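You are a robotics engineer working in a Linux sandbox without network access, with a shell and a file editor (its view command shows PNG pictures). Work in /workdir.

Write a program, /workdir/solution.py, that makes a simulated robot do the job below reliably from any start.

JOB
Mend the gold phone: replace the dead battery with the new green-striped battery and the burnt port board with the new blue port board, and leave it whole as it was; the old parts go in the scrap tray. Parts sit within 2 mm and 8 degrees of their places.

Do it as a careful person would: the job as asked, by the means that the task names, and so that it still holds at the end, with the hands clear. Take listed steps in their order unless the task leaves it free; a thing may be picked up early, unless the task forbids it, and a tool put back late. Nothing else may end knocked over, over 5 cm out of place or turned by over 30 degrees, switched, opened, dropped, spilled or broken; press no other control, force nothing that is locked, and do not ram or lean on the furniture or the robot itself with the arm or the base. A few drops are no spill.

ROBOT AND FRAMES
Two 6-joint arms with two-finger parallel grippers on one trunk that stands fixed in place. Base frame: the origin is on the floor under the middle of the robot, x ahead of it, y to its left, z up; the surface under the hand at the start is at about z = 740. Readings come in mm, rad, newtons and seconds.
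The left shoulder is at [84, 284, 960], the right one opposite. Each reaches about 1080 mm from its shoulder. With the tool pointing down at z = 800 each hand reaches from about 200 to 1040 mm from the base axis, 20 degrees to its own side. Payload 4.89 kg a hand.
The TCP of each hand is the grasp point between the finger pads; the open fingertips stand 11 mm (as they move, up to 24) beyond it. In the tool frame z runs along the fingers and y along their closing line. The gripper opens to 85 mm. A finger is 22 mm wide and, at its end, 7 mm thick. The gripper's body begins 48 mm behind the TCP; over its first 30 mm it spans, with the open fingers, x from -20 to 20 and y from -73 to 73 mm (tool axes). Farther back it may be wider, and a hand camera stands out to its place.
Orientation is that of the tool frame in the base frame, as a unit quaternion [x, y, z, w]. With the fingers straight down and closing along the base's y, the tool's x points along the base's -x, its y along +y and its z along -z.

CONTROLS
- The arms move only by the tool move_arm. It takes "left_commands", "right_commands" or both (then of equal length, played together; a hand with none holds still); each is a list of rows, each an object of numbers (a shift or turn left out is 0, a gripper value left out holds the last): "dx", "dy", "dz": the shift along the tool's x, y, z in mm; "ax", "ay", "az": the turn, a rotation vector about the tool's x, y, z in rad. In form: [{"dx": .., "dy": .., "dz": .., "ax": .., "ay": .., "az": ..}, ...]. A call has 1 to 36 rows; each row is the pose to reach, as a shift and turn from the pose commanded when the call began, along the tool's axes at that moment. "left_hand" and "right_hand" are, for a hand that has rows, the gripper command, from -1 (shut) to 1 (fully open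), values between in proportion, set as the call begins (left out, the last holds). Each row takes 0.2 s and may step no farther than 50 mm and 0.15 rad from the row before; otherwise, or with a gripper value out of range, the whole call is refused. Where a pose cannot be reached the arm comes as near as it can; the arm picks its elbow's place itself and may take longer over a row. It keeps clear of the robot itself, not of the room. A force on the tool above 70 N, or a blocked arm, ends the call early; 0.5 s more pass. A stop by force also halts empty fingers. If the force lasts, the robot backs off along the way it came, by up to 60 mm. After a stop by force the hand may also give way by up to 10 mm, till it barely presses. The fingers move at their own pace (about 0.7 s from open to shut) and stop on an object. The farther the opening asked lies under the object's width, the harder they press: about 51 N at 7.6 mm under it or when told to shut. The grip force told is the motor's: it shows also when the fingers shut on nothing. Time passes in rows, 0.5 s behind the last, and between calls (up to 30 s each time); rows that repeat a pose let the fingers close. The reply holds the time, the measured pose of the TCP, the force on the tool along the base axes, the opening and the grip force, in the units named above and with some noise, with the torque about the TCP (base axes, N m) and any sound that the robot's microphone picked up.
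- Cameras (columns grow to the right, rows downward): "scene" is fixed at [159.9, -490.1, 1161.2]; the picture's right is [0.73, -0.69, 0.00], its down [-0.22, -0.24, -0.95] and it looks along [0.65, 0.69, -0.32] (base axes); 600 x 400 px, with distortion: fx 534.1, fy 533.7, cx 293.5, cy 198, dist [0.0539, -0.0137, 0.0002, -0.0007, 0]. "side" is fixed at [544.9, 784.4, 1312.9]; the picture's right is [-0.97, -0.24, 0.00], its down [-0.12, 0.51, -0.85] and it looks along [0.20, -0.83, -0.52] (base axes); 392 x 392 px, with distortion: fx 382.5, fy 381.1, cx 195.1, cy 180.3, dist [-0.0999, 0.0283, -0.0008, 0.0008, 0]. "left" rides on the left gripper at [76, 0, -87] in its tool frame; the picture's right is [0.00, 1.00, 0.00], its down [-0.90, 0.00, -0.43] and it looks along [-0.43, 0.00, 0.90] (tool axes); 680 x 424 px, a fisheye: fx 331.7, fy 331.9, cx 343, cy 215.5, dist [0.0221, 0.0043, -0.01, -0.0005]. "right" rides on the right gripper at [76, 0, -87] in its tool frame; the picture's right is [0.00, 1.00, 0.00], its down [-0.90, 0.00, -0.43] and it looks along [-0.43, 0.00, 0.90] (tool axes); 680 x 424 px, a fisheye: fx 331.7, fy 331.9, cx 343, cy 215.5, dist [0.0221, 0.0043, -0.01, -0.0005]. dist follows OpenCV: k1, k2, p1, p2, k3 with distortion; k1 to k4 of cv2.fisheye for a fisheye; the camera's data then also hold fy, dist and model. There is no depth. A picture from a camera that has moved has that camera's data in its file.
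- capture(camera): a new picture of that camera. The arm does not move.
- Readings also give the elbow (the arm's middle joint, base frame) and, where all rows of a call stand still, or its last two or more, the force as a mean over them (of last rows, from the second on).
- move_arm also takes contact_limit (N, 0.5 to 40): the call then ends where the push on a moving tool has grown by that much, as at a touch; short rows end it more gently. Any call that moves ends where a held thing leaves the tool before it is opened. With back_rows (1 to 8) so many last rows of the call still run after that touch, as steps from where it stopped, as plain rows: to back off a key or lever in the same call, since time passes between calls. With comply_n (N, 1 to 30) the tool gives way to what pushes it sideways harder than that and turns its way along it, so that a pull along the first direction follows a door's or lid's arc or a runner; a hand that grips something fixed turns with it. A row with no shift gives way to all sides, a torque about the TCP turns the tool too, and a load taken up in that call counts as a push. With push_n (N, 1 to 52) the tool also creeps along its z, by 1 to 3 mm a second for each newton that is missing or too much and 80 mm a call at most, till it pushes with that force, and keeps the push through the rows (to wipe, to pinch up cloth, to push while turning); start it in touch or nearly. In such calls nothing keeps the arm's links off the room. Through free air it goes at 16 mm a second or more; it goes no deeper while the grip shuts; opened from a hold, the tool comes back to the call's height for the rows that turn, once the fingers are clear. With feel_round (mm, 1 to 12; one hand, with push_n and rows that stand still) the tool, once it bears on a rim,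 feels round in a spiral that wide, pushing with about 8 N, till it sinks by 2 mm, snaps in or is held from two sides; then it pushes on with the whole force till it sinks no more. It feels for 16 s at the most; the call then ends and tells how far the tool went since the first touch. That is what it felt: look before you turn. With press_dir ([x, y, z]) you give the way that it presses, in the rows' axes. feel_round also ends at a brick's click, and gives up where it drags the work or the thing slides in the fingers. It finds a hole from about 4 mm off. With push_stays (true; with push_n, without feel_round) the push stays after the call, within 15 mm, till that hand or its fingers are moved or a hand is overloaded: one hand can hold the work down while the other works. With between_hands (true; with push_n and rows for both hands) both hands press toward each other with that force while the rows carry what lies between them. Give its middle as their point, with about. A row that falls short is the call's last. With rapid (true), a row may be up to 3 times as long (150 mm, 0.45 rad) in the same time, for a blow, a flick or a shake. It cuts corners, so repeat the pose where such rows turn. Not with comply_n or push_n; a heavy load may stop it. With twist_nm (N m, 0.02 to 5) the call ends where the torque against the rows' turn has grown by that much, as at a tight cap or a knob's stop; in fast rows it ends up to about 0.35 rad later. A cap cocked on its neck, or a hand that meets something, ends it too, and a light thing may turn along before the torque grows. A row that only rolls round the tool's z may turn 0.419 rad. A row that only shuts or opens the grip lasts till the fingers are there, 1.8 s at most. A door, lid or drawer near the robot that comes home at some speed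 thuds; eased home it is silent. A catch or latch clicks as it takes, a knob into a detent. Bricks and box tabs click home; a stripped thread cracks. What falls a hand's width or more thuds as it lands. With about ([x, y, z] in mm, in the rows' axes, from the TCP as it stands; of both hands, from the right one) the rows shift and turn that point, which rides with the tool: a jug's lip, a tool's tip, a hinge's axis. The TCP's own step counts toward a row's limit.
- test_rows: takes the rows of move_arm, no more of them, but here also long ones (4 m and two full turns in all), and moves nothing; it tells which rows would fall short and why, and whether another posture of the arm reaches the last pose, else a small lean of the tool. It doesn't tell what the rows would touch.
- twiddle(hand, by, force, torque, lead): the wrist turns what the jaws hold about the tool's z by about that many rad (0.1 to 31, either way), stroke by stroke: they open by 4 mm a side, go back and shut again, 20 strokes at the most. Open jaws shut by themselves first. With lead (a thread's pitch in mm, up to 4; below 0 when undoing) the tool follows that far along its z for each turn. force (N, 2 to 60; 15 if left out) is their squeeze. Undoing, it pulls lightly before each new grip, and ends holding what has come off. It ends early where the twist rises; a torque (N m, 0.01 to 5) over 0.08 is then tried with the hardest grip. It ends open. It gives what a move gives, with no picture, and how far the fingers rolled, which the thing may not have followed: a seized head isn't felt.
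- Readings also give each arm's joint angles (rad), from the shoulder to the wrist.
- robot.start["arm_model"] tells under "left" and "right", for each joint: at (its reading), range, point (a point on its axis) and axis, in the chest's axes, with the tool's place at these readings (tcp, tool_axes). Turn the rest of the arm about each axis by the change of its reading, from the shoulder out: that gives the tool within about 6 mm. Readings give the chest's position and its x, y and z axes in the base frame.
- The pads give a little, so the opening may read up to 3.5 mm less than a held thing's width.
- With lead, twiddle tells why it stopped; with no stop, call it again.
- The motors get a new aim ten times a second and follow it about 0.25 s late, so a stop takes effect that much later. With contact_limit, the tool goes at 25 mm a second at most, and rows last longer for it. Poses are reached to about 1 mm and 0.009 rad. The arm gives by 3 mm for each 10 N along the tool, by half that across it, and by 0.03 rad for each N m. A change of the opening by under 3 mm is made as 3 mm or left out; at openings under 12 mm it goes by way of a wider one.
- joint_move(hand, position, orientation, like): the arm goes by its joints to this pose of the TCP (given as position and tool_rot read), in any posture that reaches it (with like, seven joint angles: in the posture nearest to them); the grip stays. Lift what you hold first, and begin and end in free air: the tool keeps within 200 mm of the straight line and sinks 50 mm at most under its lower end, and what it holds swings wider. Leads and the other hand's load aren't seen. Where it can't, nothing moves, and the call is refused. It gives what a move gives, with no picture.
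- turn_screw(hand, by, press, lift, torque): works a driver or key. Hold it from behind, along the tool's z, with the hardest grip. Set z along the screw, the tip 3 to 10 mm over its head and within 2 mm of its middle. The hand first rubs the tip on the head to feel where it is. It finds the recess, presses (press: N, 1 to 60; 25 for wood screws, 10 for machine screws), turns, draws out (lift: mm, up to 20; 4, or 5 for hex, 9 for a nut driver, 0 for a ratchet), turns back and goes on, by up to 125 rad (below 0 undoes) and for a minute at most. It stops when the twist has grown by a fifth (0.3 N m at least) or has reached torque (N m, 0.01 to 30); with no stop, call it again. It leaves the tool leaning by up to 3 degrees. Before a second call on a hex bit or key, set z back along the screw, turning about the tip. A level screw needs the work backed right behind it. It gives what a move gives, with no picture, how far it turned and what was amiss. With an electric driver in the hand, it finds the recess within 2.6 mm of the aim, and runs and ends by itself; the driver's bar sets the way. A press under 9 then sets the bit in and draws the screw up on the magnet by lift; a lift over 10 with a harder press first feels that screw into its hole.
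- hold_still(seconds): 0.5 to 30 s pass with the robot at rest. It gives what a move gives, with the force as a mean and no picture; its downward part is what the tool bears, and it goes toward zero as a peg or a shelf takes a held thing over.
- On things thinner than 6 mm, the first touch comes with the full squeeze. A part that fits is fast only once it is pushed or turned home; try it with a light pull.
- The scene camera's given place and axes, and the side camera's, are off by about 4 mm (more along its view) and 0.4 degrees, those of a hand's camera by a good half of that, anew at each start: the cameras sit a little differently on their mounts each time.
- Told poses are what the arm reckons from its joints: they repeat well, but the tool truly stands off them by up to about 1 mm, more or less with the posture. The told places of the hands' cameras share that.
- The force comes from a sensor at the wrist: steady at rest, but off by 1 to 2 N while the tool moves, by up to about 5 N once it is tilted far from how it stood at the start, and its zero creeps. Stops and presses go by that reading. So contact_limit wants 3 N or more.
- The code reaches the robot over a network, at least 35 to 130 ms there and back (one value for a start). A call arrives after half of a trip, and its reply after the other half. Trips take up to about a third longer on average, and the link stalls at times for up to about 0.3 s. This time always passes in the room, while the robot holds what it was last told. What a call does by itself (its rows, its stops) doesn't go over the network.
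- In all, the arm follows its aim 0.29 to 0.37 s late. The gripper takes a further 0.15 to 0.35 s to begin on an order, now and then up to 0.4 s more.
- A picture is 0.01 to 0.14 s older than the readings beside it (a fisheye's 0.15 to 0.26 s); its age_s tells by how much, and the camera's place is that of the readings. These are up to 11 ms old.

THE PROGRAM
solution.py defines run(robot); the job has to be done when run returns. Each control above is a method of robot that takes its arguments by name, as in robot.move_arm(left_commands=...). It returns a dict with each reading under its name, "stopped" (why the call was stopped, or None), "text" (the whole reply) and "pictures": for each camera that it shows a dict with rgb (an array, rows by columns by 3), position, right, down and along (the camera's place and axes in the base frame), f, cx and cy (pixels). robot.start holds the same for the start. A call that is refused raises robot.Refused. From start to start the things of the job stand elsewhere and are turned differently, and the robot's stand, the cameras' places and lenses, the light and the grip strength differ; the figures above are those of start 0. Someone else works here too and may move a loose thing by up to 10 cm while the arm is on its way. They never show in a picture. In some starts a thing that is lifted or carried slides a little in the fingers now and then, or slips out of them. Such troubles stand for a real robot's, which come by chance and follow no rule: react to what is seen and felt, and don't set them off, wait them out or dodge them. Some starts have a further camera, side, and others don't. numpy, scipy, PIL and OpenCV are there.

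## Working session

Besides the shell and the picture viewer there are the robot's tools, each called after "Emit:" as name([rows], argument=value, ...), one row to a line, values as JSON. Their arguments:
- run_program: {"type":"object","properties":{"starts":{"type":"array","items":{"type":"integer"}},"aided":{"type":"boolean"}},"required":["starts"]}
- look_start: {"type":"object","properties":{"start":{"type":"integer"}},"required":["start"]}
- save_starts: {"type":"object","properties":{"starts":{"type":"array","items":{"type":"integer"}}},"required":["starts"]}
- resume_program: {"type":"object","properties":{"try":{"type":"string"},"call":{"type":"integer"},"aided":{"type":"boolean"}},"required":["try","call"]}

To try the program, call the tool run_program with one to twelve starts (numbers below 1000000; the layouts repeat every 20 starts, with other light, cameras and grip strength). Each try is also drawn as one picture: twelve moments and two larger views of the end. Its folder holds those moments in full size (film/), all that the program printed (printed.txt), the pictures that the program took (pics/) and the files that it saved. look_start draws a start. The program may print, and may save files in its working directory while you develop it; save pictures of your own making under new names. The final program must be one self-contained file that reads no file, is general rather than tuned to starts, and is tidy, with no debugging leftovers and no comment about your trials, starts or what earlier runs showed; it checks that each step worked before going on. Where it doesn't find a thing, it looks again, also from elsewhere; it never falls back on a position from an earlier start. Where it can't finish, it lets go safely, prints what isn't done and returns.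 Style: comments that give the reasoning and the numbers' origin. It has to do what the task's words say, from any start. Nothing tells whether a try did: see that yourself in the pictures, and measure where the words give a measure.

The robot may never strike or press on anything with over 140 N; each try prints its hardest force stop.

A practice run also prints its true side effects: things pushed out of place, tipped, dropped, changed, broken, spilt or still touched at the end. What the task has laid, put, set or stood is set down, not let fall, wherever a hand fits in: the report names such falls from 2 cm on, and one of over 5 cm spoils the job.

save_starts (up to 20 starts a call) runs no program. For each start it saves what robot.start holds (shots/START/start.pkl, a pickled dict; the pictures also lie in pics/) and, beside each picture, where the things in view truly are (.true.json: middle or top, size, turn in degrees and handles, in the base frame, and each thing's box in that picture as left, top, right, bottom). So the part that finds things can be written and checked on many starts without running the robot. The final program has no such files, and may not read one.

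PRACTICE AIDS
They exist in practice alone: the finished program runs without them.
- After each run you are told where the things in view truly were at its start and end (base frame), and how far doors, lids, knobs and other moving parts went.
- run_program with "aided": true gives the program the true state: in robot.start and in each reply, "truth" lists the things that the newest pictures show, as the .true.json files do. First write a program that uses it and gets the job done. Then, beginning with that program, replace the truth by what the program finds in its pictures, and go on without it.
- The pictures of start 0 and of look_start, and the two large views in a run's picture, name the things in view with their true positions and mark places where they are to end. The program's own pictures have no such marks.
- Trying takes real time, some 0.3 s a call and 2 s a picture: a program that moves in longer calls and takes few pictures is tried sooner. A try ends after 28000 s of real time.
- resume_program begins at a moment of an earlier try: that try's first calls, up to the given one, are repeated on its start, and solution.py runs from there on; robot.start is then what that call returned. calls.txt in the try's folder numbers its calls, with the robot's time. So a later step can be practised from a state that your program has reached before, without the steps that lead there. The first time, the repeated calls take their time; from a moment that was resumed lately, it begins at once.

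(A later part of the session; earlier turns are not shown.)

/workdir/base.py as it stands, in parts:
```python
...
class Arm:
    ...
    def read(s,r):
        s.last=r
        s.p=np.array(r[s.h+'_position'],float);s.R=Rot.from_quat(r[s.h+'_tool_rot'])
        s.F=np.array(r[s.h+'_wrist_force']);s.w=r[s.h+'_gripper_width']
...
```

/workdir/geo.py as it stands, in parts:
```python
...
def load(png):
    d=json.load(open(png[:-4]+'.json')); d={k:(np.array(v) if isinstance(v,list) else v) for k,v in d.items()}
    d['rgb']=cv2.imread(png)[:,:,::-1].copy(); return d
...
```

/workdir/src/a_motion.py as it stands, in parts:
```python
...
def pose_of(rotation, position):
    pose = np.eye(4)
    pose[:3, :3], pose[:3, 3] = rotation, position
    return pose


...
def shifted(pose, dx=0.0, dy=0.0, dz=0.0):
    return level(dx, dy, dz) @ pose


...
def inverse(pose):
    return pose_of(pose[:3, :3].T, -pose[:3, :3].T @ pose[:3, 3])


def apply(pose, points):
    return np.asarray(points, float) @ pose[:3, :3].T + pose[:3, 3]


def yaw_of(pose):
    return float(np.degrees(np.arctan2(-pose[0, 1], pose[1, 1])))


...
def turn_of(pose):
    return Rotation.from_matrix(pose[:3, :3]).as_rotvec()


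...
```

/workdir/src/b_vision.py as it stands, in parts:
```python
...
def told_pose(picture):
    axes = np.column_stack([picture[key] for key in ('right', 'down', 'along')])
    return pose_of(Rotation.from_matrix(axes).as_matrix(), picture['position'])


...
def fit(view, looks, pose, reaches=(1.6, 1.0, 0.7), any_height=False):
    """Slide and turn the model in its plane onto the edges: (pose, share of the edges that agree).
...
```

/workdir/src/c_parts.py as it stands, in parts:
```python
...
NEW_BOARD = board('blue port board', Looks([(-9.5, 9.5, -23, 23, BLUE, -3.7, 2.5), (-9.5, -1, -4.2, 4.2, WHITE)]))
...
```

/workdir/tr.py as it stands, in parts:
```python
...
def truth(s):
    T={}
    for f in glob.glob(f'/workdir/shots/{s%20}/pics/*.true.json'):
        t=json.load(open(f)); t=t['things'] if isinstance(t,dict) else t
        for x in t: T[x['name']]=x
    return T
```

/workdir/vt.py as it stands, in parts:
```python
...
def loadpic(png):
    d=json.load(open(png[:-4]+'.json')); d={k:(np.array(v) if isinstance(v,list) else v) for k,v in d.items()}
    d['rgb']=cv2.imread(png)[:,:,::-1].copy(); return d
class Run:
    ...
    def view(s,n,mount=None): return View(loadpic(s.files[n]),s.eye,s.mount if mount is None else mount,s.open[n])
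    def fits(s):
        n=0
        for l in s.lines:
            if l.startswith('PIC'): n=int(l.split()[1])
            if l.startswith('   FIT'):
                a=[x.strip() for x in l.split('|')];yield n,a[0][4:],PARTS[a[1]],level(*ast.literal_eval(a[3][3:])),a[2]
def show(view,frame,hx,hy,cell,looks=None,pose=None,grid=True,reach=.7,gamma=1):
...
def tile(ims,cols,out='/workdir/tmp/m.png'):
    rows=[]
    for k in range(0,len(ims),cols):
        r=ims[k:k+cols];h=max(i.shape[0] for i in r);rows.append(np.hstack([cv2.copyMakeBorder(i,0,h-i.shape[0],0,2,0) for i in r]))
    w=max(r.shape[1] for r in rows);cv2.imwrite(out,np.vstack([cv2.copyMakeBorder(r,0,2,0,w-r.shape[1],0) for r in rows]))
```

```bash
cd /workdir && ls runs | tail -5 && sed -n 150,420p runs/026_start0/printed.txt
```

```text
022_start7
023_start5
024_start0
025_start0
026_start0
   lower [-0.27  0.46  3.96] [ 0.17 -0.19  0.19] [-0.3 -0.3  1.5]
find scrap tray
PIC 42 85.2 [799.9 -21.5 971.5]
   cand 0.91 0.49 1.0 [826.1 -63.3 767.8] -22.7
find dead battery
PIC 43 85.2 [800.1 -33.4 797.4]
   cand 0.8 0.72 0.68 [816.  -74.1 746.8] -22.6
===== buzzer motor
PIC 44 85.2 [600.4 296.7 932.2]
find buzzer motor
PIC 45 85.2 [690.4  94.1 796.6]
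   cand 1.0 0.82 0.95 [691.  134.6 770.4] -0.1
   cand 0.46 0.53 0.27 [700.7 134.9 776.8] -0.4
   cand 0.46 0.48 0.37 [681.1 134.1 769.7] 5.4
   lower [-0.32  0.16  0.2 ] [-0.49  0.    0.06] [-0.1 -0.3  1.4]
felt buzzer motor [690.92 134.34 768.4 ] over table seat 0.2 over bench 28.3
PIC 46 18.8 [690.5 131.5 797.4]
   FIT hover | buzzer motor | [0.05 0.06 0.  ] 0.4 1.0 | at [690.92, 134.34, 768.4, -0.06]
   lower [-0.22 -0.34  0.14] [ 0.16 -0.    0.06] [-0.6  0.4  0. ]
   width 0.0
the fingers missed the buzzer motor; trying again
PIC 47 85.2 [600.3 296.5 932.8]
find buzzer motor
PIC 48 85.2 [690.5  94.4 797.1]
   cand 1.0 0.8 0.96 [690.2 134.4 770.3] 0.1
   cand 0.46 0.46 0.2 [699.8 135.2 783.3] 0.1
   lower [-0.11 -0.39 -2.12] [ 0.08 -0.08 -0.22] [-0.3 -0.1  1.6]
felt buzzer motor [690.21 134.39 768.2 ] over table seat 0.0 over bench 28.1
PIC 49 18.8 [690.2 131.1 797.7]
   FIT hover | buzzer motor | [ 0.62 -0.38  0.  ] -0.75 0.95 | at [690.21, 134.39, 768.2, 0.05]
   lower [0.32 0.09 0.34] [-0.   -0.16 -0.28] [-0.8  0.5  2.8]
   width 0.0
the fingers missed the buzzer motor; trying again
PIC 50 85.2 [601.  296.2 932.5]
find buzzer motor
PIC 51 85.2 [689.9  94.1 797.5]
   cand 1.0 0.82 0.94 [690.5 134.2 770.9] -0.6
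   cand 0.46 0.5 0.2 [700.1 134.  780.7] -0.5
   lower [ 0.03  0.36 -2.79] [ 0.16 -0.32 -0.07] [-0.3  0.1  0.7]
felt buzzer motor [690.47 134.24 768.1 ] over table seat -0.1 over bench 28.0
PIC 52 18.8 [690.7 130.6 797.9]
   FIT hover | buzzer motor | [ 0.25 -0.39  0.  ] 0.4 1.0 | at [690.47, 134.24, 768.1, -0.58]
   lower [0.1  0.25 0.44] [ 0.24 -0.41  0.02] [-0.6  0.3  0.4]
   width 0.0
the fingers missed the buzzer motor; trying again
PIC 53 85.2 [600.4 296.2 932.4]
find buzzer motor
PIC 54 85.2 [689.6  93.2 797.7]
   cand 1.0 0.81 0.96 [690.2 134.4 770.6] -0.1
   cand 0.48 0.46 0.22 [699.7 134.1 782.4] -0.4
   lower [ 0.08 -0.06 -2.57] [-0.32  0.   -0.02] [-0.1  0.5  1.2]
felt buzzer motor [690.22 134.36 768.  ] over table seat -0.2 over bench 27.9
PIC 55 18.8 [689.8 131.  797.8]
   FIT hover | buzzer motor | [ 0.48 -0.08  0.  ] 1.54 0.88 | at [690.22, 134.36, 768.0, -0.15]
   lower [0.12 0.52 0.34] [ 0.   -0.32 -0.09] [-0.5  0.4  2.3]
   width 13.9
PIC 56 13.9 [690.7 131.2 789.2]
   FIT gripped | buzzer motor | [ 1.01 -0.32  0.  ] 1.7 0.96 | at [690.69, 134.28, 768.0, 1.39]
   held [-1.77  0.54  0.33] [-0.05  0.37 -1.7 ]
   pulled [] [-0.3  0.2  0.1] [-0.4 -1.1 11.4]
   lower [ 0.42 -0.03 -0.08] [-0.28 -0.05  0.14] [-0.5  0.4  0.8]
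===== burnt port board
PIC 57 84.8 [600.5 296.2 932.7]
find scrap tray
PIC 58 84.8 [800.1 -22.5 972.1]
   cand 0.89 0.47 1.0 [826.3 -63.3 767.8] -22.8
find burnt port board
PIC 59 84.8 [690.7 106.4 797.8]
   cand 0.82 0.7 0.49 [691.1 146.9 767.5] 0.3
   lower [-0.04 -0.04  0.1 ] [ 0.24 -0.08 -0.02] [-0.7  0.5  1.5]
felt burnt port board [690.94 147.14 768.1 ] over table seat 0.1 over bench 28.0
PIC 60 13.9 [686.1 148.6 798.7]
   FIT hover | burnt port board | [-0.07  0.03  0.  ] 0.49 0.71 | at [690.94, 147.14, 768.1, -0.06]
   lower [-0.34 -0.65  0.4 ] [-0.18 -0.07 -0.03] [-0.7  0.2 -0.4]
   width 8.8
PIC 61 8.8 [685.3 148.2 790.2]
   FIT gripped | burnt port board | [ 1.34 -0.11  0.  ] 0.28 0.61 | at [690.94, 147.14, 768.1, -0.06]
   held [-0.56 -0.1   0.22] [0.04 0.18 0.45]
   pulled [] [-1.   0.2 -1.4] [-0.8 -0.8 11.4]
   lower [-0.01  0.34  4.  ] [ 0.09  0.28 -0.09] [-0.1  0.3  2. ]
find scrap tray
PIC 62 84.8 [799.5 -23.9 971.8]
   cand 0.86 0.46 1.0 [825.9 -63.2 767.7] -22.8
find burnt port board
PIC 63 84.8 [800.8  21.5 797.9]
   cand 0.74 0.71 0.47 [840.2 -19.3 745.5] 64.7
===== blue port board
PIC 64 84.8 [599.3 296.2 932. ]
find blue port board
PIC 65 84.8 [ 644.6 -102.8  796.9]
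   cand 0.84 0.83 0.83 [651.1 -63.2 756.3] -9.6
   lower [-0.21 -0.26  1.36] [ 0.   -0.    0.13] [-0.4  0.2  0.8]
felt blue port board [651.11 -63.24 757.7 ] over table seat -10.3 over bench 17.6
PIC 66 13.9 [646.3 -60.4 789. ]
   FIT hover | blue port board | [0.25 0.17 0.  ] -0.11 0.83 | at [651.11, -63.24, 757.7, -9.62]
   lower [-0.04  0.35 -0.1 ] [-0.37  0.23 -0.03] [-1.1  0.3  0.1]
   width 8.8
PIC 67 8.8 [646.3 -60.2 779.2]
   FIT gripped | blue port board | [0.17 0.12 0.  ] -1.37 0.32 | at [651.38, -63.11, 757.7, -9.73]
   held [-1.27  0.19 -0.17] [-0.28  0.41  1.3 ]
   pulled [] [-0.7  0.2 -1.1] [-0.5 -1.6 11.6]
PIC 68 8.8 [684.7 150.3 798.8]
   FIT carried | blue port board | [-0.07 -0.63  0.  ] -0.47 0.24 | at [690.43, 148.41, 776.82, -0.06]
the blue port board has slid in the fingers; trying again
   lower [0.13 0.32 0.05] [ 0.06  0.08 -0.04] [-0.8  0.3  0. ]
PIC 69 85.2 [600.2 296.4 932.1]
find blue port board
PIC 70 85.2 [548.9 349.9 797.6]
   cand 0.74 0.83 0.78 [550.3 391.6 744.2] 1.2
   lower [0.34 0.52 0.78] [-0.3  -0.01 -0.05] [-0.3  0.1  1.2]
felt blue port board [550.32 391.61 745.  ] over table seat -23.0 over bench 4.9
PIC 71 13.9 [545.  393.1 775.9]
   FIT hover | blue port board | [-0.24  0.19  0.  ] 1.22 0.51 | at [550.32, 391.61, 745.0, 1.18]
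   lower [ 0.16 -0.16 -0.31] [-0.15 -0.33  0.35] [-0.4  0.1  0.5]
   width 8.8
PIC 72 8.8 [544.9 393.1 766.5]
   FIT gripped | blue port board | [-0.07  0.3   0.  ] -0.2 0.18 | at [550.08, 391.8, 745.0, 2.4]
   held [-0.62 -0.55 -0.44] [0.28 0.22 0.68]
   pulled [] [-1.   0.3 -1.1] [-0.5 -1.1 12. ]
PIC 73 8.8 [687.6 149.8 800.2]
   FIT carried | blue port board | [ 0.92 -0.32  0.  ] -0.66 0.44 | at [692.86, 148.74, 778.96, 0.42]
the blue port board has slid in the fingers; trying again
   lower [0.16 0.35 0.22] [-0.05  0.04 -0.18] [-1.   0.3  0. ]
PIC 74 85.2 [600.1 296.5 932.8]
find blue port board
PIC 75 85.2 [488.2 352.9 797.4]
   cand 0.7 0.85 0.79 [491.  394.2 745.1] 0.4
   lower [-0.1   0.2   0.18] [ 0.21 -0.36  0.36] [-0.4  0.6  0.7]
felt blue port board [490.98 394.18 745.3 ] over table seat -22.7 over bench 5.2
PIC 76 13.9 [486.  395.6 776.3]
   FIT hover | blue port board | [-0.18  0.81  0.  ] 0.94 0.51 | at [490.98, 394.18, 745.3, 0.45]
   lower [-0.27  0.21 -0.1 ] [-0.14 -0.08 -0.  ] [-0.7  0.2 -0.6]
   width 8.8
PIC 77 8.8 [485.3 396.8 766.8]
   FIT gripped | blue port board | [-0.21 -0.21  0.  ] -1.67 0.24 | at [490.8, 394.99, 745.3, 1.38]
   held [-1.4  -0.21 -0.44] [-0.18  0.12  1.58]
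   pulled [] [-0.8 -0.1 -1. ] [-0.5 -1.3 11.9]
PIC 78 8.8 [685.9 150.  799.5]
   FIT carried | blue port board | [-0.27 -0.5   0.  ] -0.97 0.36 | at [691.31, 148.27, 778.04, -0.29]
   lower [-0.31 -0.02  1.29] [-0.22 -0.1  -0.16] [-0.9  0.2  0.5]
   lower [0.39 0.08 1.99] [0.19 0.11 0.26] [-1.8  0.5  0.2]
   lower [-0.21 -0.52  0.89] [-0.06  0.05  0.01] [-1.  -0.3  0.1]
   lower [0.69 0.18 1.89] [0.02 0.13 0.02] [-1.1  0.3  0.1]
   lower [-0.11  0.28  1.39] [0.02 0.13 0.02] [-1.3  0.8  0.5]
   lower [-0.11 -0.02  1.39] [ 0.11 -0.29  0.14] [-0.9  0.   0.4]
   lower [0.09 0.38 1.69] [-0.3   0.13  0.02] [-0.9  0.   0.2]
   lower [ 0.39 -0.22  0.69] [ 0.26  0.08 -0.31] [-1.1  0.6  0.4]
   lower [0.89 0.18 1.79] [-0.06  0.2   0.19] [-1.3  0.   0.2]
the blue port board does not drop into its seat; trying again
   lower [0.23 0.03 0.29] [-0.06  0.06 -0.15] [-1.1  0.2  0.2]
PIC 79 84.8 [600.8 296.4 932.1]
find blue port board
PIC 80 84.8 [548.3 349.6 797.5]
   cand 0.68 0.83 0.75 [550.6 391.3 744.8] 2.4
   lower [ 0.35 -0.4   0.28] [0.13 0.34 0.19] [-0.6  0.7  1.5]
felt blue port board [550.63 391.27 745.1 ] over table seat -22.9 over bench 5.0
PIC 81 13.9 [545.6 393.3 776.4]
   FIT hover | blue port board | [-0.07  0.47  0.  ] 1.31 0.58 | at [550.63, 391.27, 745.1, 2.4]
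   lower [ 0.14 -0.13  0.29] [-0.21  0.25  0.07] [-0.9  0.  -0.6]
   width 8.8
PIC 82 8.8 [545.3 393.  767. ]
   FIT gripped | blue port board | [ 0.81 -0.4   0.  ] -2.3 0.36 | at [550.54, 391.74, 745.1, 3.7]
   held [-1.3  0.4  0. ] [-0.23 -0.16  2.35]
   pulled [] [-0.9  0.2 -0.9] [-0.5 -1.  11.6]
PIC 83 8.8 [684.8 150.  800. ]
   FIT carried | blue port board | [ 0.14 -0.32  0.  ] 1.65 0.36 | at [690.86, 148.16, 777.94, 0.02]
   lower [ 0.41 -0.72  1.27] [ 0.15  0.23 -0.01] [-1.1  0.4  0.2]
   lower [0.21 0.08 1.87] [ 0.15  0.23 -0.01] [-0.8  0.   0.2]
   lower [ 0.51 -0.62  0.67] [-0.17 -0.1  -0.04] [-0.7  0.   0.3]
   lower [-0.19  0.28  1.37] [-0.18 -0.11  0.04] [-1.3 -0.3 -0.1]
   lower [-0.19 -0.32  0.97] [-0.18 -0.11  0.04] [-1.2  0.6 -0.1]
   lower [-0.09  0.49  1.67] [-0.25 -0.19  0.03] [-1.3 -0.2 -0.2]
   lower [ 0.01 -0.12  1.47] [-0.18 -0.11  0.04] [-1.4  0.1 -0.1]
   lower [-0.39 -0.32  1.47] [-0.18 -0.11  0.04] [-1.5  0.4  0.3]
   lower [ 0.31 -0.11  1.97] [ 0.15  0.23 -0.01] [-1.2  0.3 -0.1]
the blue port board does not drop into its seat; trying again
   lower [-0.15  0.47  0.27] [ 0.15  0.23 -0.01] [-1.1  0.1 -0.1]
PIC 84 85.2 [600.  296.2 932.4]
find blue port board
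PIC 85 85.2 [487.9 353.3 797.4]
   cand 0.77 0.85 0.81 [489.6 394.7 745. ] 1.5
   lower [-0.11  0.33  0.2 ] [-0.4   0.17  0.25] [-1.   0.2  0.2]
felt blue port board [489.61 394.73 745.2 ] over table seat -22.8 over bench 5.1
PIC 86 13.9 [485.2 396.  776.3]
   FIT hover | blue port board | [0.08 0.72 0.  ] 0.73 0.51 | at [489.61, 394.73, 745.2, 1.45]
   lower [0.4  0.4  0.17] [0.07 0.07 0.04] [-0.9  0.   0. ]
   width 8.8
PIC 87 8.8 [484.8 397.3 766.7]
   FIT gripped | blue port board | [ 1.07 -0.25  0.  ] -2.13 0.24 | at [489.68, 395.45, 745.2, 2.18]
   held [-1.67 -0.01 -0.62] [-0.05  0.31  2.25]
   pulled [] [-0.8  0.  -1. ] [-0.7 -1.2 12.1]
PIC 88 8.8 [684.8 150.6 799.9]
   FIT carried | blue port board | [-0.22 -0.28  0.  ] -0.86 0.36 | at [690.92, 148.23, 778.45, -0.31]
   lower [ 0.22 -1.    2.13] [0.12 0.22 0.19] [-1.5  0.5  0.1]
   lower [ 1.02 -0.5   2.23] [-0.12  0.14  0.18] [-1.3  0.2  0.1]
   lower [-0.08  0.1   1.33] [ 0.3  -0.25  0.07] [-1.4 -0.2 -0.3]
   lower [-0.38  0.1   1.93] [-0.11 -0.31 -0.35] [-1.2  0.2 -0.2]
   lower [-0.18 -0.5   1.43] [-0.28  0.34 -0.29] [-1.2 -0.2 -0.1]
   lower [-0.18  0.1   1.83] [ 0.06 -0.15 -0.25] [-1.3  0.  -0.1]
   lower [-0.28  0.2   1.63] [ 0.06 -0.15 -0.25] [-0.8 -0.2 -0.2]
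   lower [ 0.32 -0.    1.03] [-0.12  0.18 -0.3 ] [-0.8  0.2  0. ]
   lower [-0.28  0.2   1.73] [-0.03  0.07  0.09] [-1.5  0.  -0.2]
the blue port board does not drop into its seat; trying again
   lower [0.46 0.05 0.53] [ 0.05 -0.01  0.01] [-1.3  0.5 -0.2]
PIC 89 84.8 [600.3 297.2 932.5]
find blue port board
PIC 90 84.8 [548.5 349.5 797. ]
   cand 0.61 0.84 0.78 [550.6 390.9 746.2] 2.6
   lower [-0.14 -0.12 -1.18] [-0.05  0.01  0.02] [-0.7  0.2  1.3]
felt blue port board [550.64 390.94 745.  ] over table seat -23.0 over bench 4.9
PIC 91 13.9 [545.7 392.7 776.5]
   FIT hover | blue port board | [ 0.15  0.7  -0.  ] 1.04 0.6 | at [550.64, 390.94, 745.0, 2.58]
   lower [ 0.24 -0.01  0.3 ] [ 0.09  0.29 -0.34] [-1.5  0.5 -0.4]
   width 8.8
PIC 92 8.8 [545.7 393.  767. ]
   FIT gripped | blue port board | [-0.14  0.14  0.  ] -0.99 0.22 | at [550.76, 391.65, 745.0, 3.61]
   held [-0.8  -0.93  0.1 ] [-0.4  -0.15  0.69]
   pulled [] [-1.   0.3 -1. ] [-0.5 -1.1 11.5]
PIC 93 8.8 [685.9 148.9 798.8]
   FIT carried | blue port board | [ 0.55 -0.33  0.  ] -1.34 0.38 | at [690.59, 147.39, 777.07, -0.35]
   lower [ 0.04 -0.34  1.97] [ 0.16 -0.1   0.14] [-1.2  0.6  0.1]
   lower [ 0.04 -0.44  1.67] [ 0.16 -0.1   0.14] [-1.4  0.7  0. ]
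   lower [-0.26 -0.44  1.47] [ 0.16 -0.1   0.14] [-0.9  0.4  0. ]
   lower [-0.26 -0.24  1.47] [ 0.16 -0.1   0.14] [-1.1  0.6  0.3]
   lower [ 0.24 -0.14  1.87] [ 0.16 -0.06 -0.34] [-1.3  0.5 -0.2]
   lower [-0.26 -0.24  1.87] [ 0.16 -0.1   0.14] [-1.7  0.5 -0.4]
   lower [0.24 0.66 1.37] [-0.08  0.31  0.01] [-1.8  0.4  0.1]
   lower [-0.36 -0.04  0.57] [-0.01 -0.26  0.04] [-1.5  0.6 -0.1]
   lower [0.34 0.16 1.67] [-0.01 -0.26  0.04] [-1.4  0.5 -0.1]
the blue port board does not drop into its seat; trying again
   lower [ 0.29 -0.15  0.17] [-0.17  0.36  0.43] [-0.7  0.2  0.8]
Traceback (most recent call last):
  File "solution.py", line 896, in run
    job.put_in(NEW_BOARD, job.seats[OLD_BOARD])
    ~~~~~~~~~~^^^^^^^^^^^^^^^^^^^^^^^^^^^^^^^^^
  File "solution.py", line 882, in put_in
    self.bring(part, put)
    ~~~~~~~~~~^^^^^^^^^^^
  File "solution.py", line 850, in bring
    raise Trouble(f'the {part.name} could not be put in its place')
<run_path>.Trouble: the blue port board could not be put in its place
```

```bash
cd /workdir && cat > n5.py <<'EOF'
from vt import *
r=Run('026_start0')
ims=[]
for n,tag,part,pose,res in r.fits():
    if part is NEW_BOARD and n in (66,67,68,76,77,78):
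        v=r.view(n)
        p2,sh=fit(v,part.looks,pose)
        ims.append(show(v,shifted(pose,dz=-3.7),16,30,0.1,part.looks,p2))
tile(ims,2)
EOF
python n5.py; cat tr.py; python -c "
from tr import *
import json
t=truth(0)
print(json.dumps(t)[:3000])"
```

```text
import json,glob
def truth(s):
    T={}
    for f in glob.glob(f'/workdir/shots/{s%20}/pics/*.true.json'):
        t=json.load(open(f)); t=t['things'] if isinstance(t,dict) else t
        for x in t: T[x['name']]=x
    return T
{"green-striped battery": {"name": "green-striped battery", "centre": [670.0, 27.0, 755.0], "size": [48.0, 68.0, 5.0], "yaw": -100.0, "tilt": 0, "foot_top_z": [753.0, 758.0], "box": [79, 111, 115, 163]}, "blue port board": {"name": "blue port board", "centre": [650.0, -64.0, 755.0], "size": [46.0, 19.0, 5.0], "yaw": -100.0, "tilt": 0, "foot_top_z": [753.0, 758.0], "box": [46, 123, 69, 144]}, "phone mid frame": {"name": "phone mid frame", "centre": [739.0, 147.0, 765.0], "size": [58.0, 126.0, 10.0], "yaw": -90.0, "tilt": 0, "foot_top_z": [760.0, 770.0], "box": [173, 136, 196, 222]}, "gold back shell": {"name": "gold back shell", "centre": [739.0, 147.0, 767.0], "size": [58.0, 126.0, 8.0], "yaw": -90.0, "tilt": 0, "foot_top_z": [763.0, 772.0], "box": [138, 136, 196, 227]}, "scrap": {"name": "scrap", "top": [825.0, -62.0, 744.0], "size": [144.0, 104.0], "yaw": -112.0}, "rubber press pad": {"name": "rubber press pad", "centre": [677.0, -382.0, 757.0], "size": [144.0, 56.0, 8.0], "yaw": -90.0, "tilt": 0, "foot_top_z": [753.0, 761.0], "box": [-37, 146, -3, 181]}, "ribbed rest": {"name": "ribbed rest", "centre": [759.0, 347.0, 745.0], "size": [230.0, 220.0, 10.0], "yaw": -90.0, "tilt": 0, "foot_top_z": [740.0, 750.0], "box": [218, 108, 403, 259]}, "new display": {"name": "new display", "centre":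 [572.0, -382.0, 753.0], "size": [68.0, 153.0, 3.0], "yaw": 180.0, "tilt": 180, "foot_top_z": [752.0, 755.0], "box": [-32, 89, -8, 134]}, "display rest": {"name": "display rest", "centre": [622.0, -382.0, 746.0], "size": [180.0, 210.0, 13.0], "yaw": -90.0, "tilt": 0, "foot_top_z": [740.0, 753.0], "box": [-38, 63, 23, 189]}, "spares rest": {"name": "spares rest", "centre": [658.0, -19.0, 746.0], "size": [190.0, 100.0, 13.0], "yaw": -100.0, "tilt": 0, "foot_top_z": [740.0, 753.0], "box": [32, 79, 138, 179]}, "yellow sim card": {"name": "yellow sim card", "centre": [681.0, 575.0, 753.0], "size": [25.0, 15.0, 1.0], "yaw": -90.0, "tilt": 0, "foot_top_z": [753.0, 754.0], "box": [475, 133, 496, 146]}, "coin motor": {"name": "coin motor", "centre": [754.0, 567.0, 755.0], "size": [10.0, 10.0, 4.0], "yaw": -90.0, "tilt": 0, "foot_top_z": [753.0, 757.0]}, "scrap tray": {"name": "scrap tray", "centre": [825.0, -62.0, 752.0], "size": [150.0, 110.0, 25.0], "yaw": -112.0, "tilt": 0, "foot_top_z": [740.0, 765.0], "box": [50, 188, 122, 275]}, "white torch module": {"name": "white torch module", "centre": [754.0, 619.0, 755.0], "size": [10.0, 8.0, 5.0], "yaw": -90.0, "tilt": 0, "foot_top_z": [753.0, 758.0], "box": [502, 189, 510, 196]}, "steel board shield": {"name": "steel board shield", "centre": [831.0, 575.0, 755.0], "size": [30.0, 16.0, 3.0], "yaw": -90.0, "tilt": 0, "foot_top_z": [753.0, 756.0], "box": [458, 235, 479, 245]}, "ringer speaker": {"name": "ringer speaker", "centre": [681.0, 647.0, 755.0], "size": [22.0, 15.0, 4.0], "yaw": -90.0, "tilt": 0, "foot_top_z": [753.0, 757.0], "box": [523, 136, 541, 151]}}
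```

View /workdir/tmp/m.png

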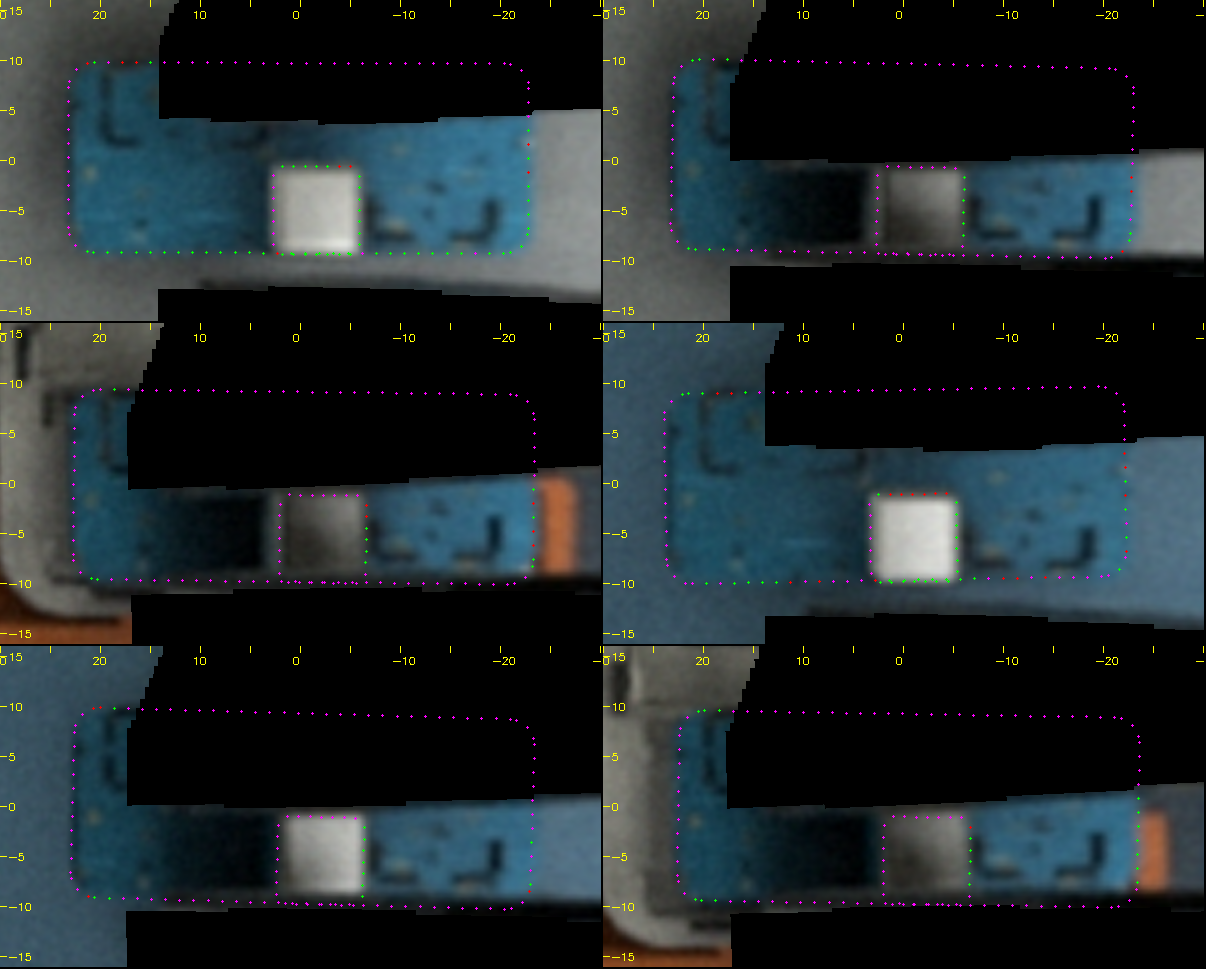

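```bash
cd /workdir && cat > n6.py <<'EOF'
from vt import *
r=Run('026_start0')
print(np.round(r.eye,4))
print(open(r.files[5][:-4]+'.json').read()[:600])
for l in r.lines:
    if l.startswith('PIC'):
        n=int(l.split()[1]);p=np.array([float(x) for x in l.split('[')[1].strip(']').split()])
        if n%4: continue
        v=r.view(n)
        print(n,np.round(apply(inverse(v.tool),p),2),round(yaw_of(v.tool)))
EOF
python n6.py; head -12 runs/026_start0/calls.txt | cut -c1-250
```

```text
[[ -0.0005  -0.9026  -0.4306  74.8   ]
 [  1.      -0.0006   0.       0.5512]
 [ -0.0003  -0.4306   0.9026 -87.2029]
 [  0.       0.       0.       1.    ]]
{"position": [730.2, 67.9, 900.2], "right": [0.0004, 1.0, -0.0016], "down": [0.995, -0.0002, 0.0997], "along": [0.0997, -0.0017, -0.995], "f": 331.7, "cx": 343.0, "cy": 215.5, "fy": 331.9, "dist": [0.0221, 0.0043, -0.01, -0.0005], "model": "fisheye", "age_s": 0.205}
4 [-0.05  0.36  0.36] 0
8 [-1.31 -0.65 -0.13] -90
12 [0.31 0.3  0.29] 0
16 [-0.8   1.75  0.03] 90
20 [-0.05  0.14 -0.23] 0
24 [0.13 0.36 0.01] 0
28 [0.15 0.24 0.09] 0
32 [ 0.2   0.21 -0.02] 0
36 [-1.09 -0.76 -0.4 ] -90
40 [-0.01  0.21 -0.02] 0
44 [-0.07  0.45  0.14] 0
48 [-1.5  -0.38 -0.08] -90
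52 [-1.03 -0.61 -0.15] -91
56 [-1.03 -0.64 -0.21] -89
60 [-1.29 -0.22 -0.12] -90
64 [0.04 0.5  0.43] 0
68 [-1.11 -0.46 -0.5 ] -89
72 [-1.11 -0.44 -0.41] -87
76 [-1.36 -0.22 -0.41] -90
80 [-1.39 -0.66 -0.25] -90
84 [-0.37  0.25 -0.11] 0
88 [-1.12 -0.83 -0.41] -88
92 [-0.98 -0.58 -0.34] -87
1 1.1 s hold_still
2 3.4 s move_arm
3 4.5 s hold_still
4 4.6 s capture
5 8.2 s move_arm
6 8.3 s capture
7 12.2 s move_arm
8 12.3 s capture
9 16.3 s move_arm
10 17.4 s move_arm
11 18.4 s move_arm
12 19.3 s move_arm
```

```bash
cd /workdir && cat > n7.py <<'EOF'
from vt import *
import pickle
for s in range(20):
    d=pickle.load(open(f'shots/{s}/start.pkl','rb'))
    o=[]
    for side in ('left','right'):
        T=pose_of(Rotation.from_quat(d[side+'_tool_rot']).as_matrix(),d[side+'_position'])
        C=told_pose(d['pictures'][side]);e=inverse(T)@C
        o.append((np.round(e[:3,3],1),np.round(np.degrees(turn_of(e)),2)))
    print(s,*o[0],'|',*o[1],d['left_position'],d['left_tool_rot'])
r=Run('026_start0')
A=[];B=[]
for l in r.lines:
    if l.startswith('PIC'):
        n=int(l.split()[1]);p=np.array([float(x) for x in l.split('[')[1].strip(']').split()])
        C=told_pose(loadpic(r.files[n]))
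        A.append(np.hstack([C[:3,:3],np.eye(3)]));B.append(p-C[:3,3])
A=np.array(A);B=np.array(B)
x=np.linalg.lstsq(A.reshape(-1,6),B.ravel(),rcond=None)[0];print(x,(A@x-B).std(0), r.eye[:3,:3]@-x[:3])
x=np.linalg.lstsq(A[:9].reshape(-1,6),B[:9].ravel(),rcond=None)[0];print(x,(A@x-B).std(0),(A@x-B).mean(0))
print(np.round((A@x-B)[::3],2))
EOF
python n7.py
```

```text
0 [ 74.7   0.6 -87.1] [-20.01 -20.    88.41] | [ 75.4  -0.1 -87.1] [-20.04 -20.01  88.37] [675.7, 390.3, 1069.6] [0.0, 1.0, -0.002, 0.0]
1 [ 76.5   0.5 -87. ] [-20.02 -20.05  88.41] | [ 75.5  -0.1 -87.2] [-19.99 -19.93  88.36] [630.2, 496.3, 990.6] [-0.001, 1.0, 0.0, 0.0]
2 [ 75.2  -0.9 -87. ] [-20.01 -20.02  88.29] | [ 75.7  -0.3 -86.8] [-19.98 -19.93  88.32] [552.6, 266.9, 1063.7] [0.002, 1.0, 0.002, -0.002]
3 [ 74.6   0.2 -87.2] [-20.04 -20.    88.27] | [ 75.6  -0.2 -87.2] [-20.08 -20.04  88.28] [554.2, 270.4, 986.3] [0.0, 1.0, 0.0, 0.0]
4 [ 76.7   0.3 -87.1] [-19.98 -19.98  88.31] | [ 75.3  -0.1 -87. ] [-20.05 -19.98  88.34] [510.8, 321.6, 991.2] [0.0, 1.0, 0.0, 0.0]
5 [ 75.4   1.1 -87.2] [-20.   -19.9   88.36] | [ 75.8   0.  -86.8] [-20.08 -19.95  88.38] [568.5, 507.2, 983.7] [-0.001, 1.0, 0.0, 0.002]
6 [ 76.2  -1.2 -87. ] [-19.89 -20.    88.44] | [ 75.6  -0.3 -87.2] [-19.88 -20.01  88.41] [502.5, 248.2, 1052.5] [0.0, 1.0, 0.0, 0.0]
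7 [ 74.3  -0.4 -87.1] [-19.99 -19.92  88.39] | [ 75.6   0.  -86.9] [-19.99 -19.96  88.43] [649.2, 412.7, 1081.8] [0.001, 1.0, 0.0, 0.0]
8 [ 75.3   0.8 -87. ] [-19.96 -19.93  88.44] | [ 76.    0.2 -87.1] [-19.99 -19.91  88.45] [613.7, 452.8, 1086.4] [0.001, 1.0, 0.0, 0.0]
9 [ 74.4  -0.6 -87. ] [-19.99 -19.92  88.47] | [ 75.7  -0.3 -87. ] [-20.09 -19.96  88.42] [546.3, 310.0, 1061.8] [-0.001, 1.0, -0.001, 0.001]
10 [ 74.7   1.2 -86.9] [-20.08 -20.16  88.31] | [ 75.4   0.  -87. ] [-20.02 -20.1   88.27] [603.0, 442.7, 988.8] [0.0, 1.0, 0.0, -0.001]
11 [ 75.2  -1.  -87.1] [-19.88 -19.93  88.34] | [ 75.6  -0.3 -87.2] [-19.89 -19.86  88.38] [446.8, 435.0, 1012.6] [0.0, 1.0, 0.0, 0.0]
12 [ 75.   -1.5 -87. ] [-20.04 -19.98  88.43] | [ 75.6  -0.2 -86.7] [-20.12 -19.98  88.44] [682.6, 412.6, 1011.8] [0.0, 1.0, 0.0, 0.0]
13 [ 76.7  -0.6 -87.2] [-19.98 -20.    88.21] | [ 75.9   0.2 -86.9] [-19.98 -20.09  88.29] [608.0, 373.8, 1036.7] [0.0, 1.0, 0.0, 0.0]
14 [ 76.8  -0.5 -86.9] [-19.96 -19.97  88.35] | [ 77.1  -0.2 -86.4] [-19.94 -20.03  88.38] [626.7, 324.5, 1016.4] [0.0, 1.0, 0.0, 0.001]
15 [ 75.5   1.2 -87.2] [-19.9  -20.06  88.46] | [ 75.9   0.2 -87.1] [-20.   -20.06  88.51] [635.4, 437.3, 1014.0] [0.001, 1.0, 0.001, 0.0]
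16 [ 76.6  -1.3 -87.1] [-19.99 -19.98  88.33] | [ 75.6  -0.1 -87. ] [-20.01 -20.    88.27] [574.4, 320.0, 1012.5] [0.0, 1.0, 0.0, 0.001]
17 [ 76.7  -0.3 -87.2] [-20.08 -19.97  88.38] | [ 75.9  -0.2 -87.2] [-20.06 -19.91  88.35] [515.9, 316.1, 1028.0] [0.0, 1.0, 0.0, 0.0]
18 [ 76.4  -1.  -87. ] [-20.08 -20.07  88.35] | [ 75.6  -0.1 -86.9] [-20.05 -20.04  88.41] [631.6, 437.6, 1000.4] [0.0, 1.0, 0.0, 0.0]
19 [ 75.7  -1.2 -86.7] [-19.83 -19.97  88.48] | [ 75.7   0.  -86.9] [-19.89 -19.97  88.38] [639.8, 436.5, 1036.5] [0.0, 1.0, 0.0, 0.0]
[ -0.0054504   30.90438883 111.0209558   -1.04344857  -0.287608    -0.10865401] [0.1732456  0.14396466 0.16749645] [ 75.69591909   0.02037844 -86.8956922 ]
[ -0.09946592  30.72756921 111.63340106  -0.95064344  -0.23311047   0.44955984] [0.19367726 0.16481897 0.16855227] [ 0.03795121  0.01360478 -0.07124704]
[[ 0.23  0.02  0.01]
 [-0.05 -0.16  0.16]
 [ 0.02  0.06  0.26]
 [-0.09  0.06 -0.16]
 [ 0.02  0.26 -0.4 ]
 [ 0.37 -0.14  0.1 ]
 [ 0.11 -0.31 -0.36]
 [-0.16 -0.1  -0.28]
 [ 0.13  0.06  0.13]
 [ 0.2  -0.04  0.21]
 [ 0.09 -0.14 -0.32]
 [ 0.04  0.03  0.01]
 [-0.13 -0.14  0.  ]
 [ 0.03 -0.    0.11]
 [ 0.05 -0.2   0.22]
 [ 0.05  0.01 -0.07]
 [-0.04 -0.04 -0.22]
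 [ 0.09 -0.22 -0.02]
 [ 0.03  0.35 -0.02]
 [ 0.47 -0.26  0.17]
 [ 0.03  0.01 -0.22]
 [ 0.07 -0.29  0.2 ]
 [-0.16 -0.08  0.11]
 [-0.13  0.26 -0.14]
 [ 0.01  0.17 -0.02]
 [-0.3   0.26 -0.21]
 [ 0.15  0.11 -0.01]
 [-0.08  0.12 -0.11]
 [ 0.01  0.07  0.06]
 [ 0.31  0.04 -0.24]
 [ 0.03  0.09 -0.06]]
```

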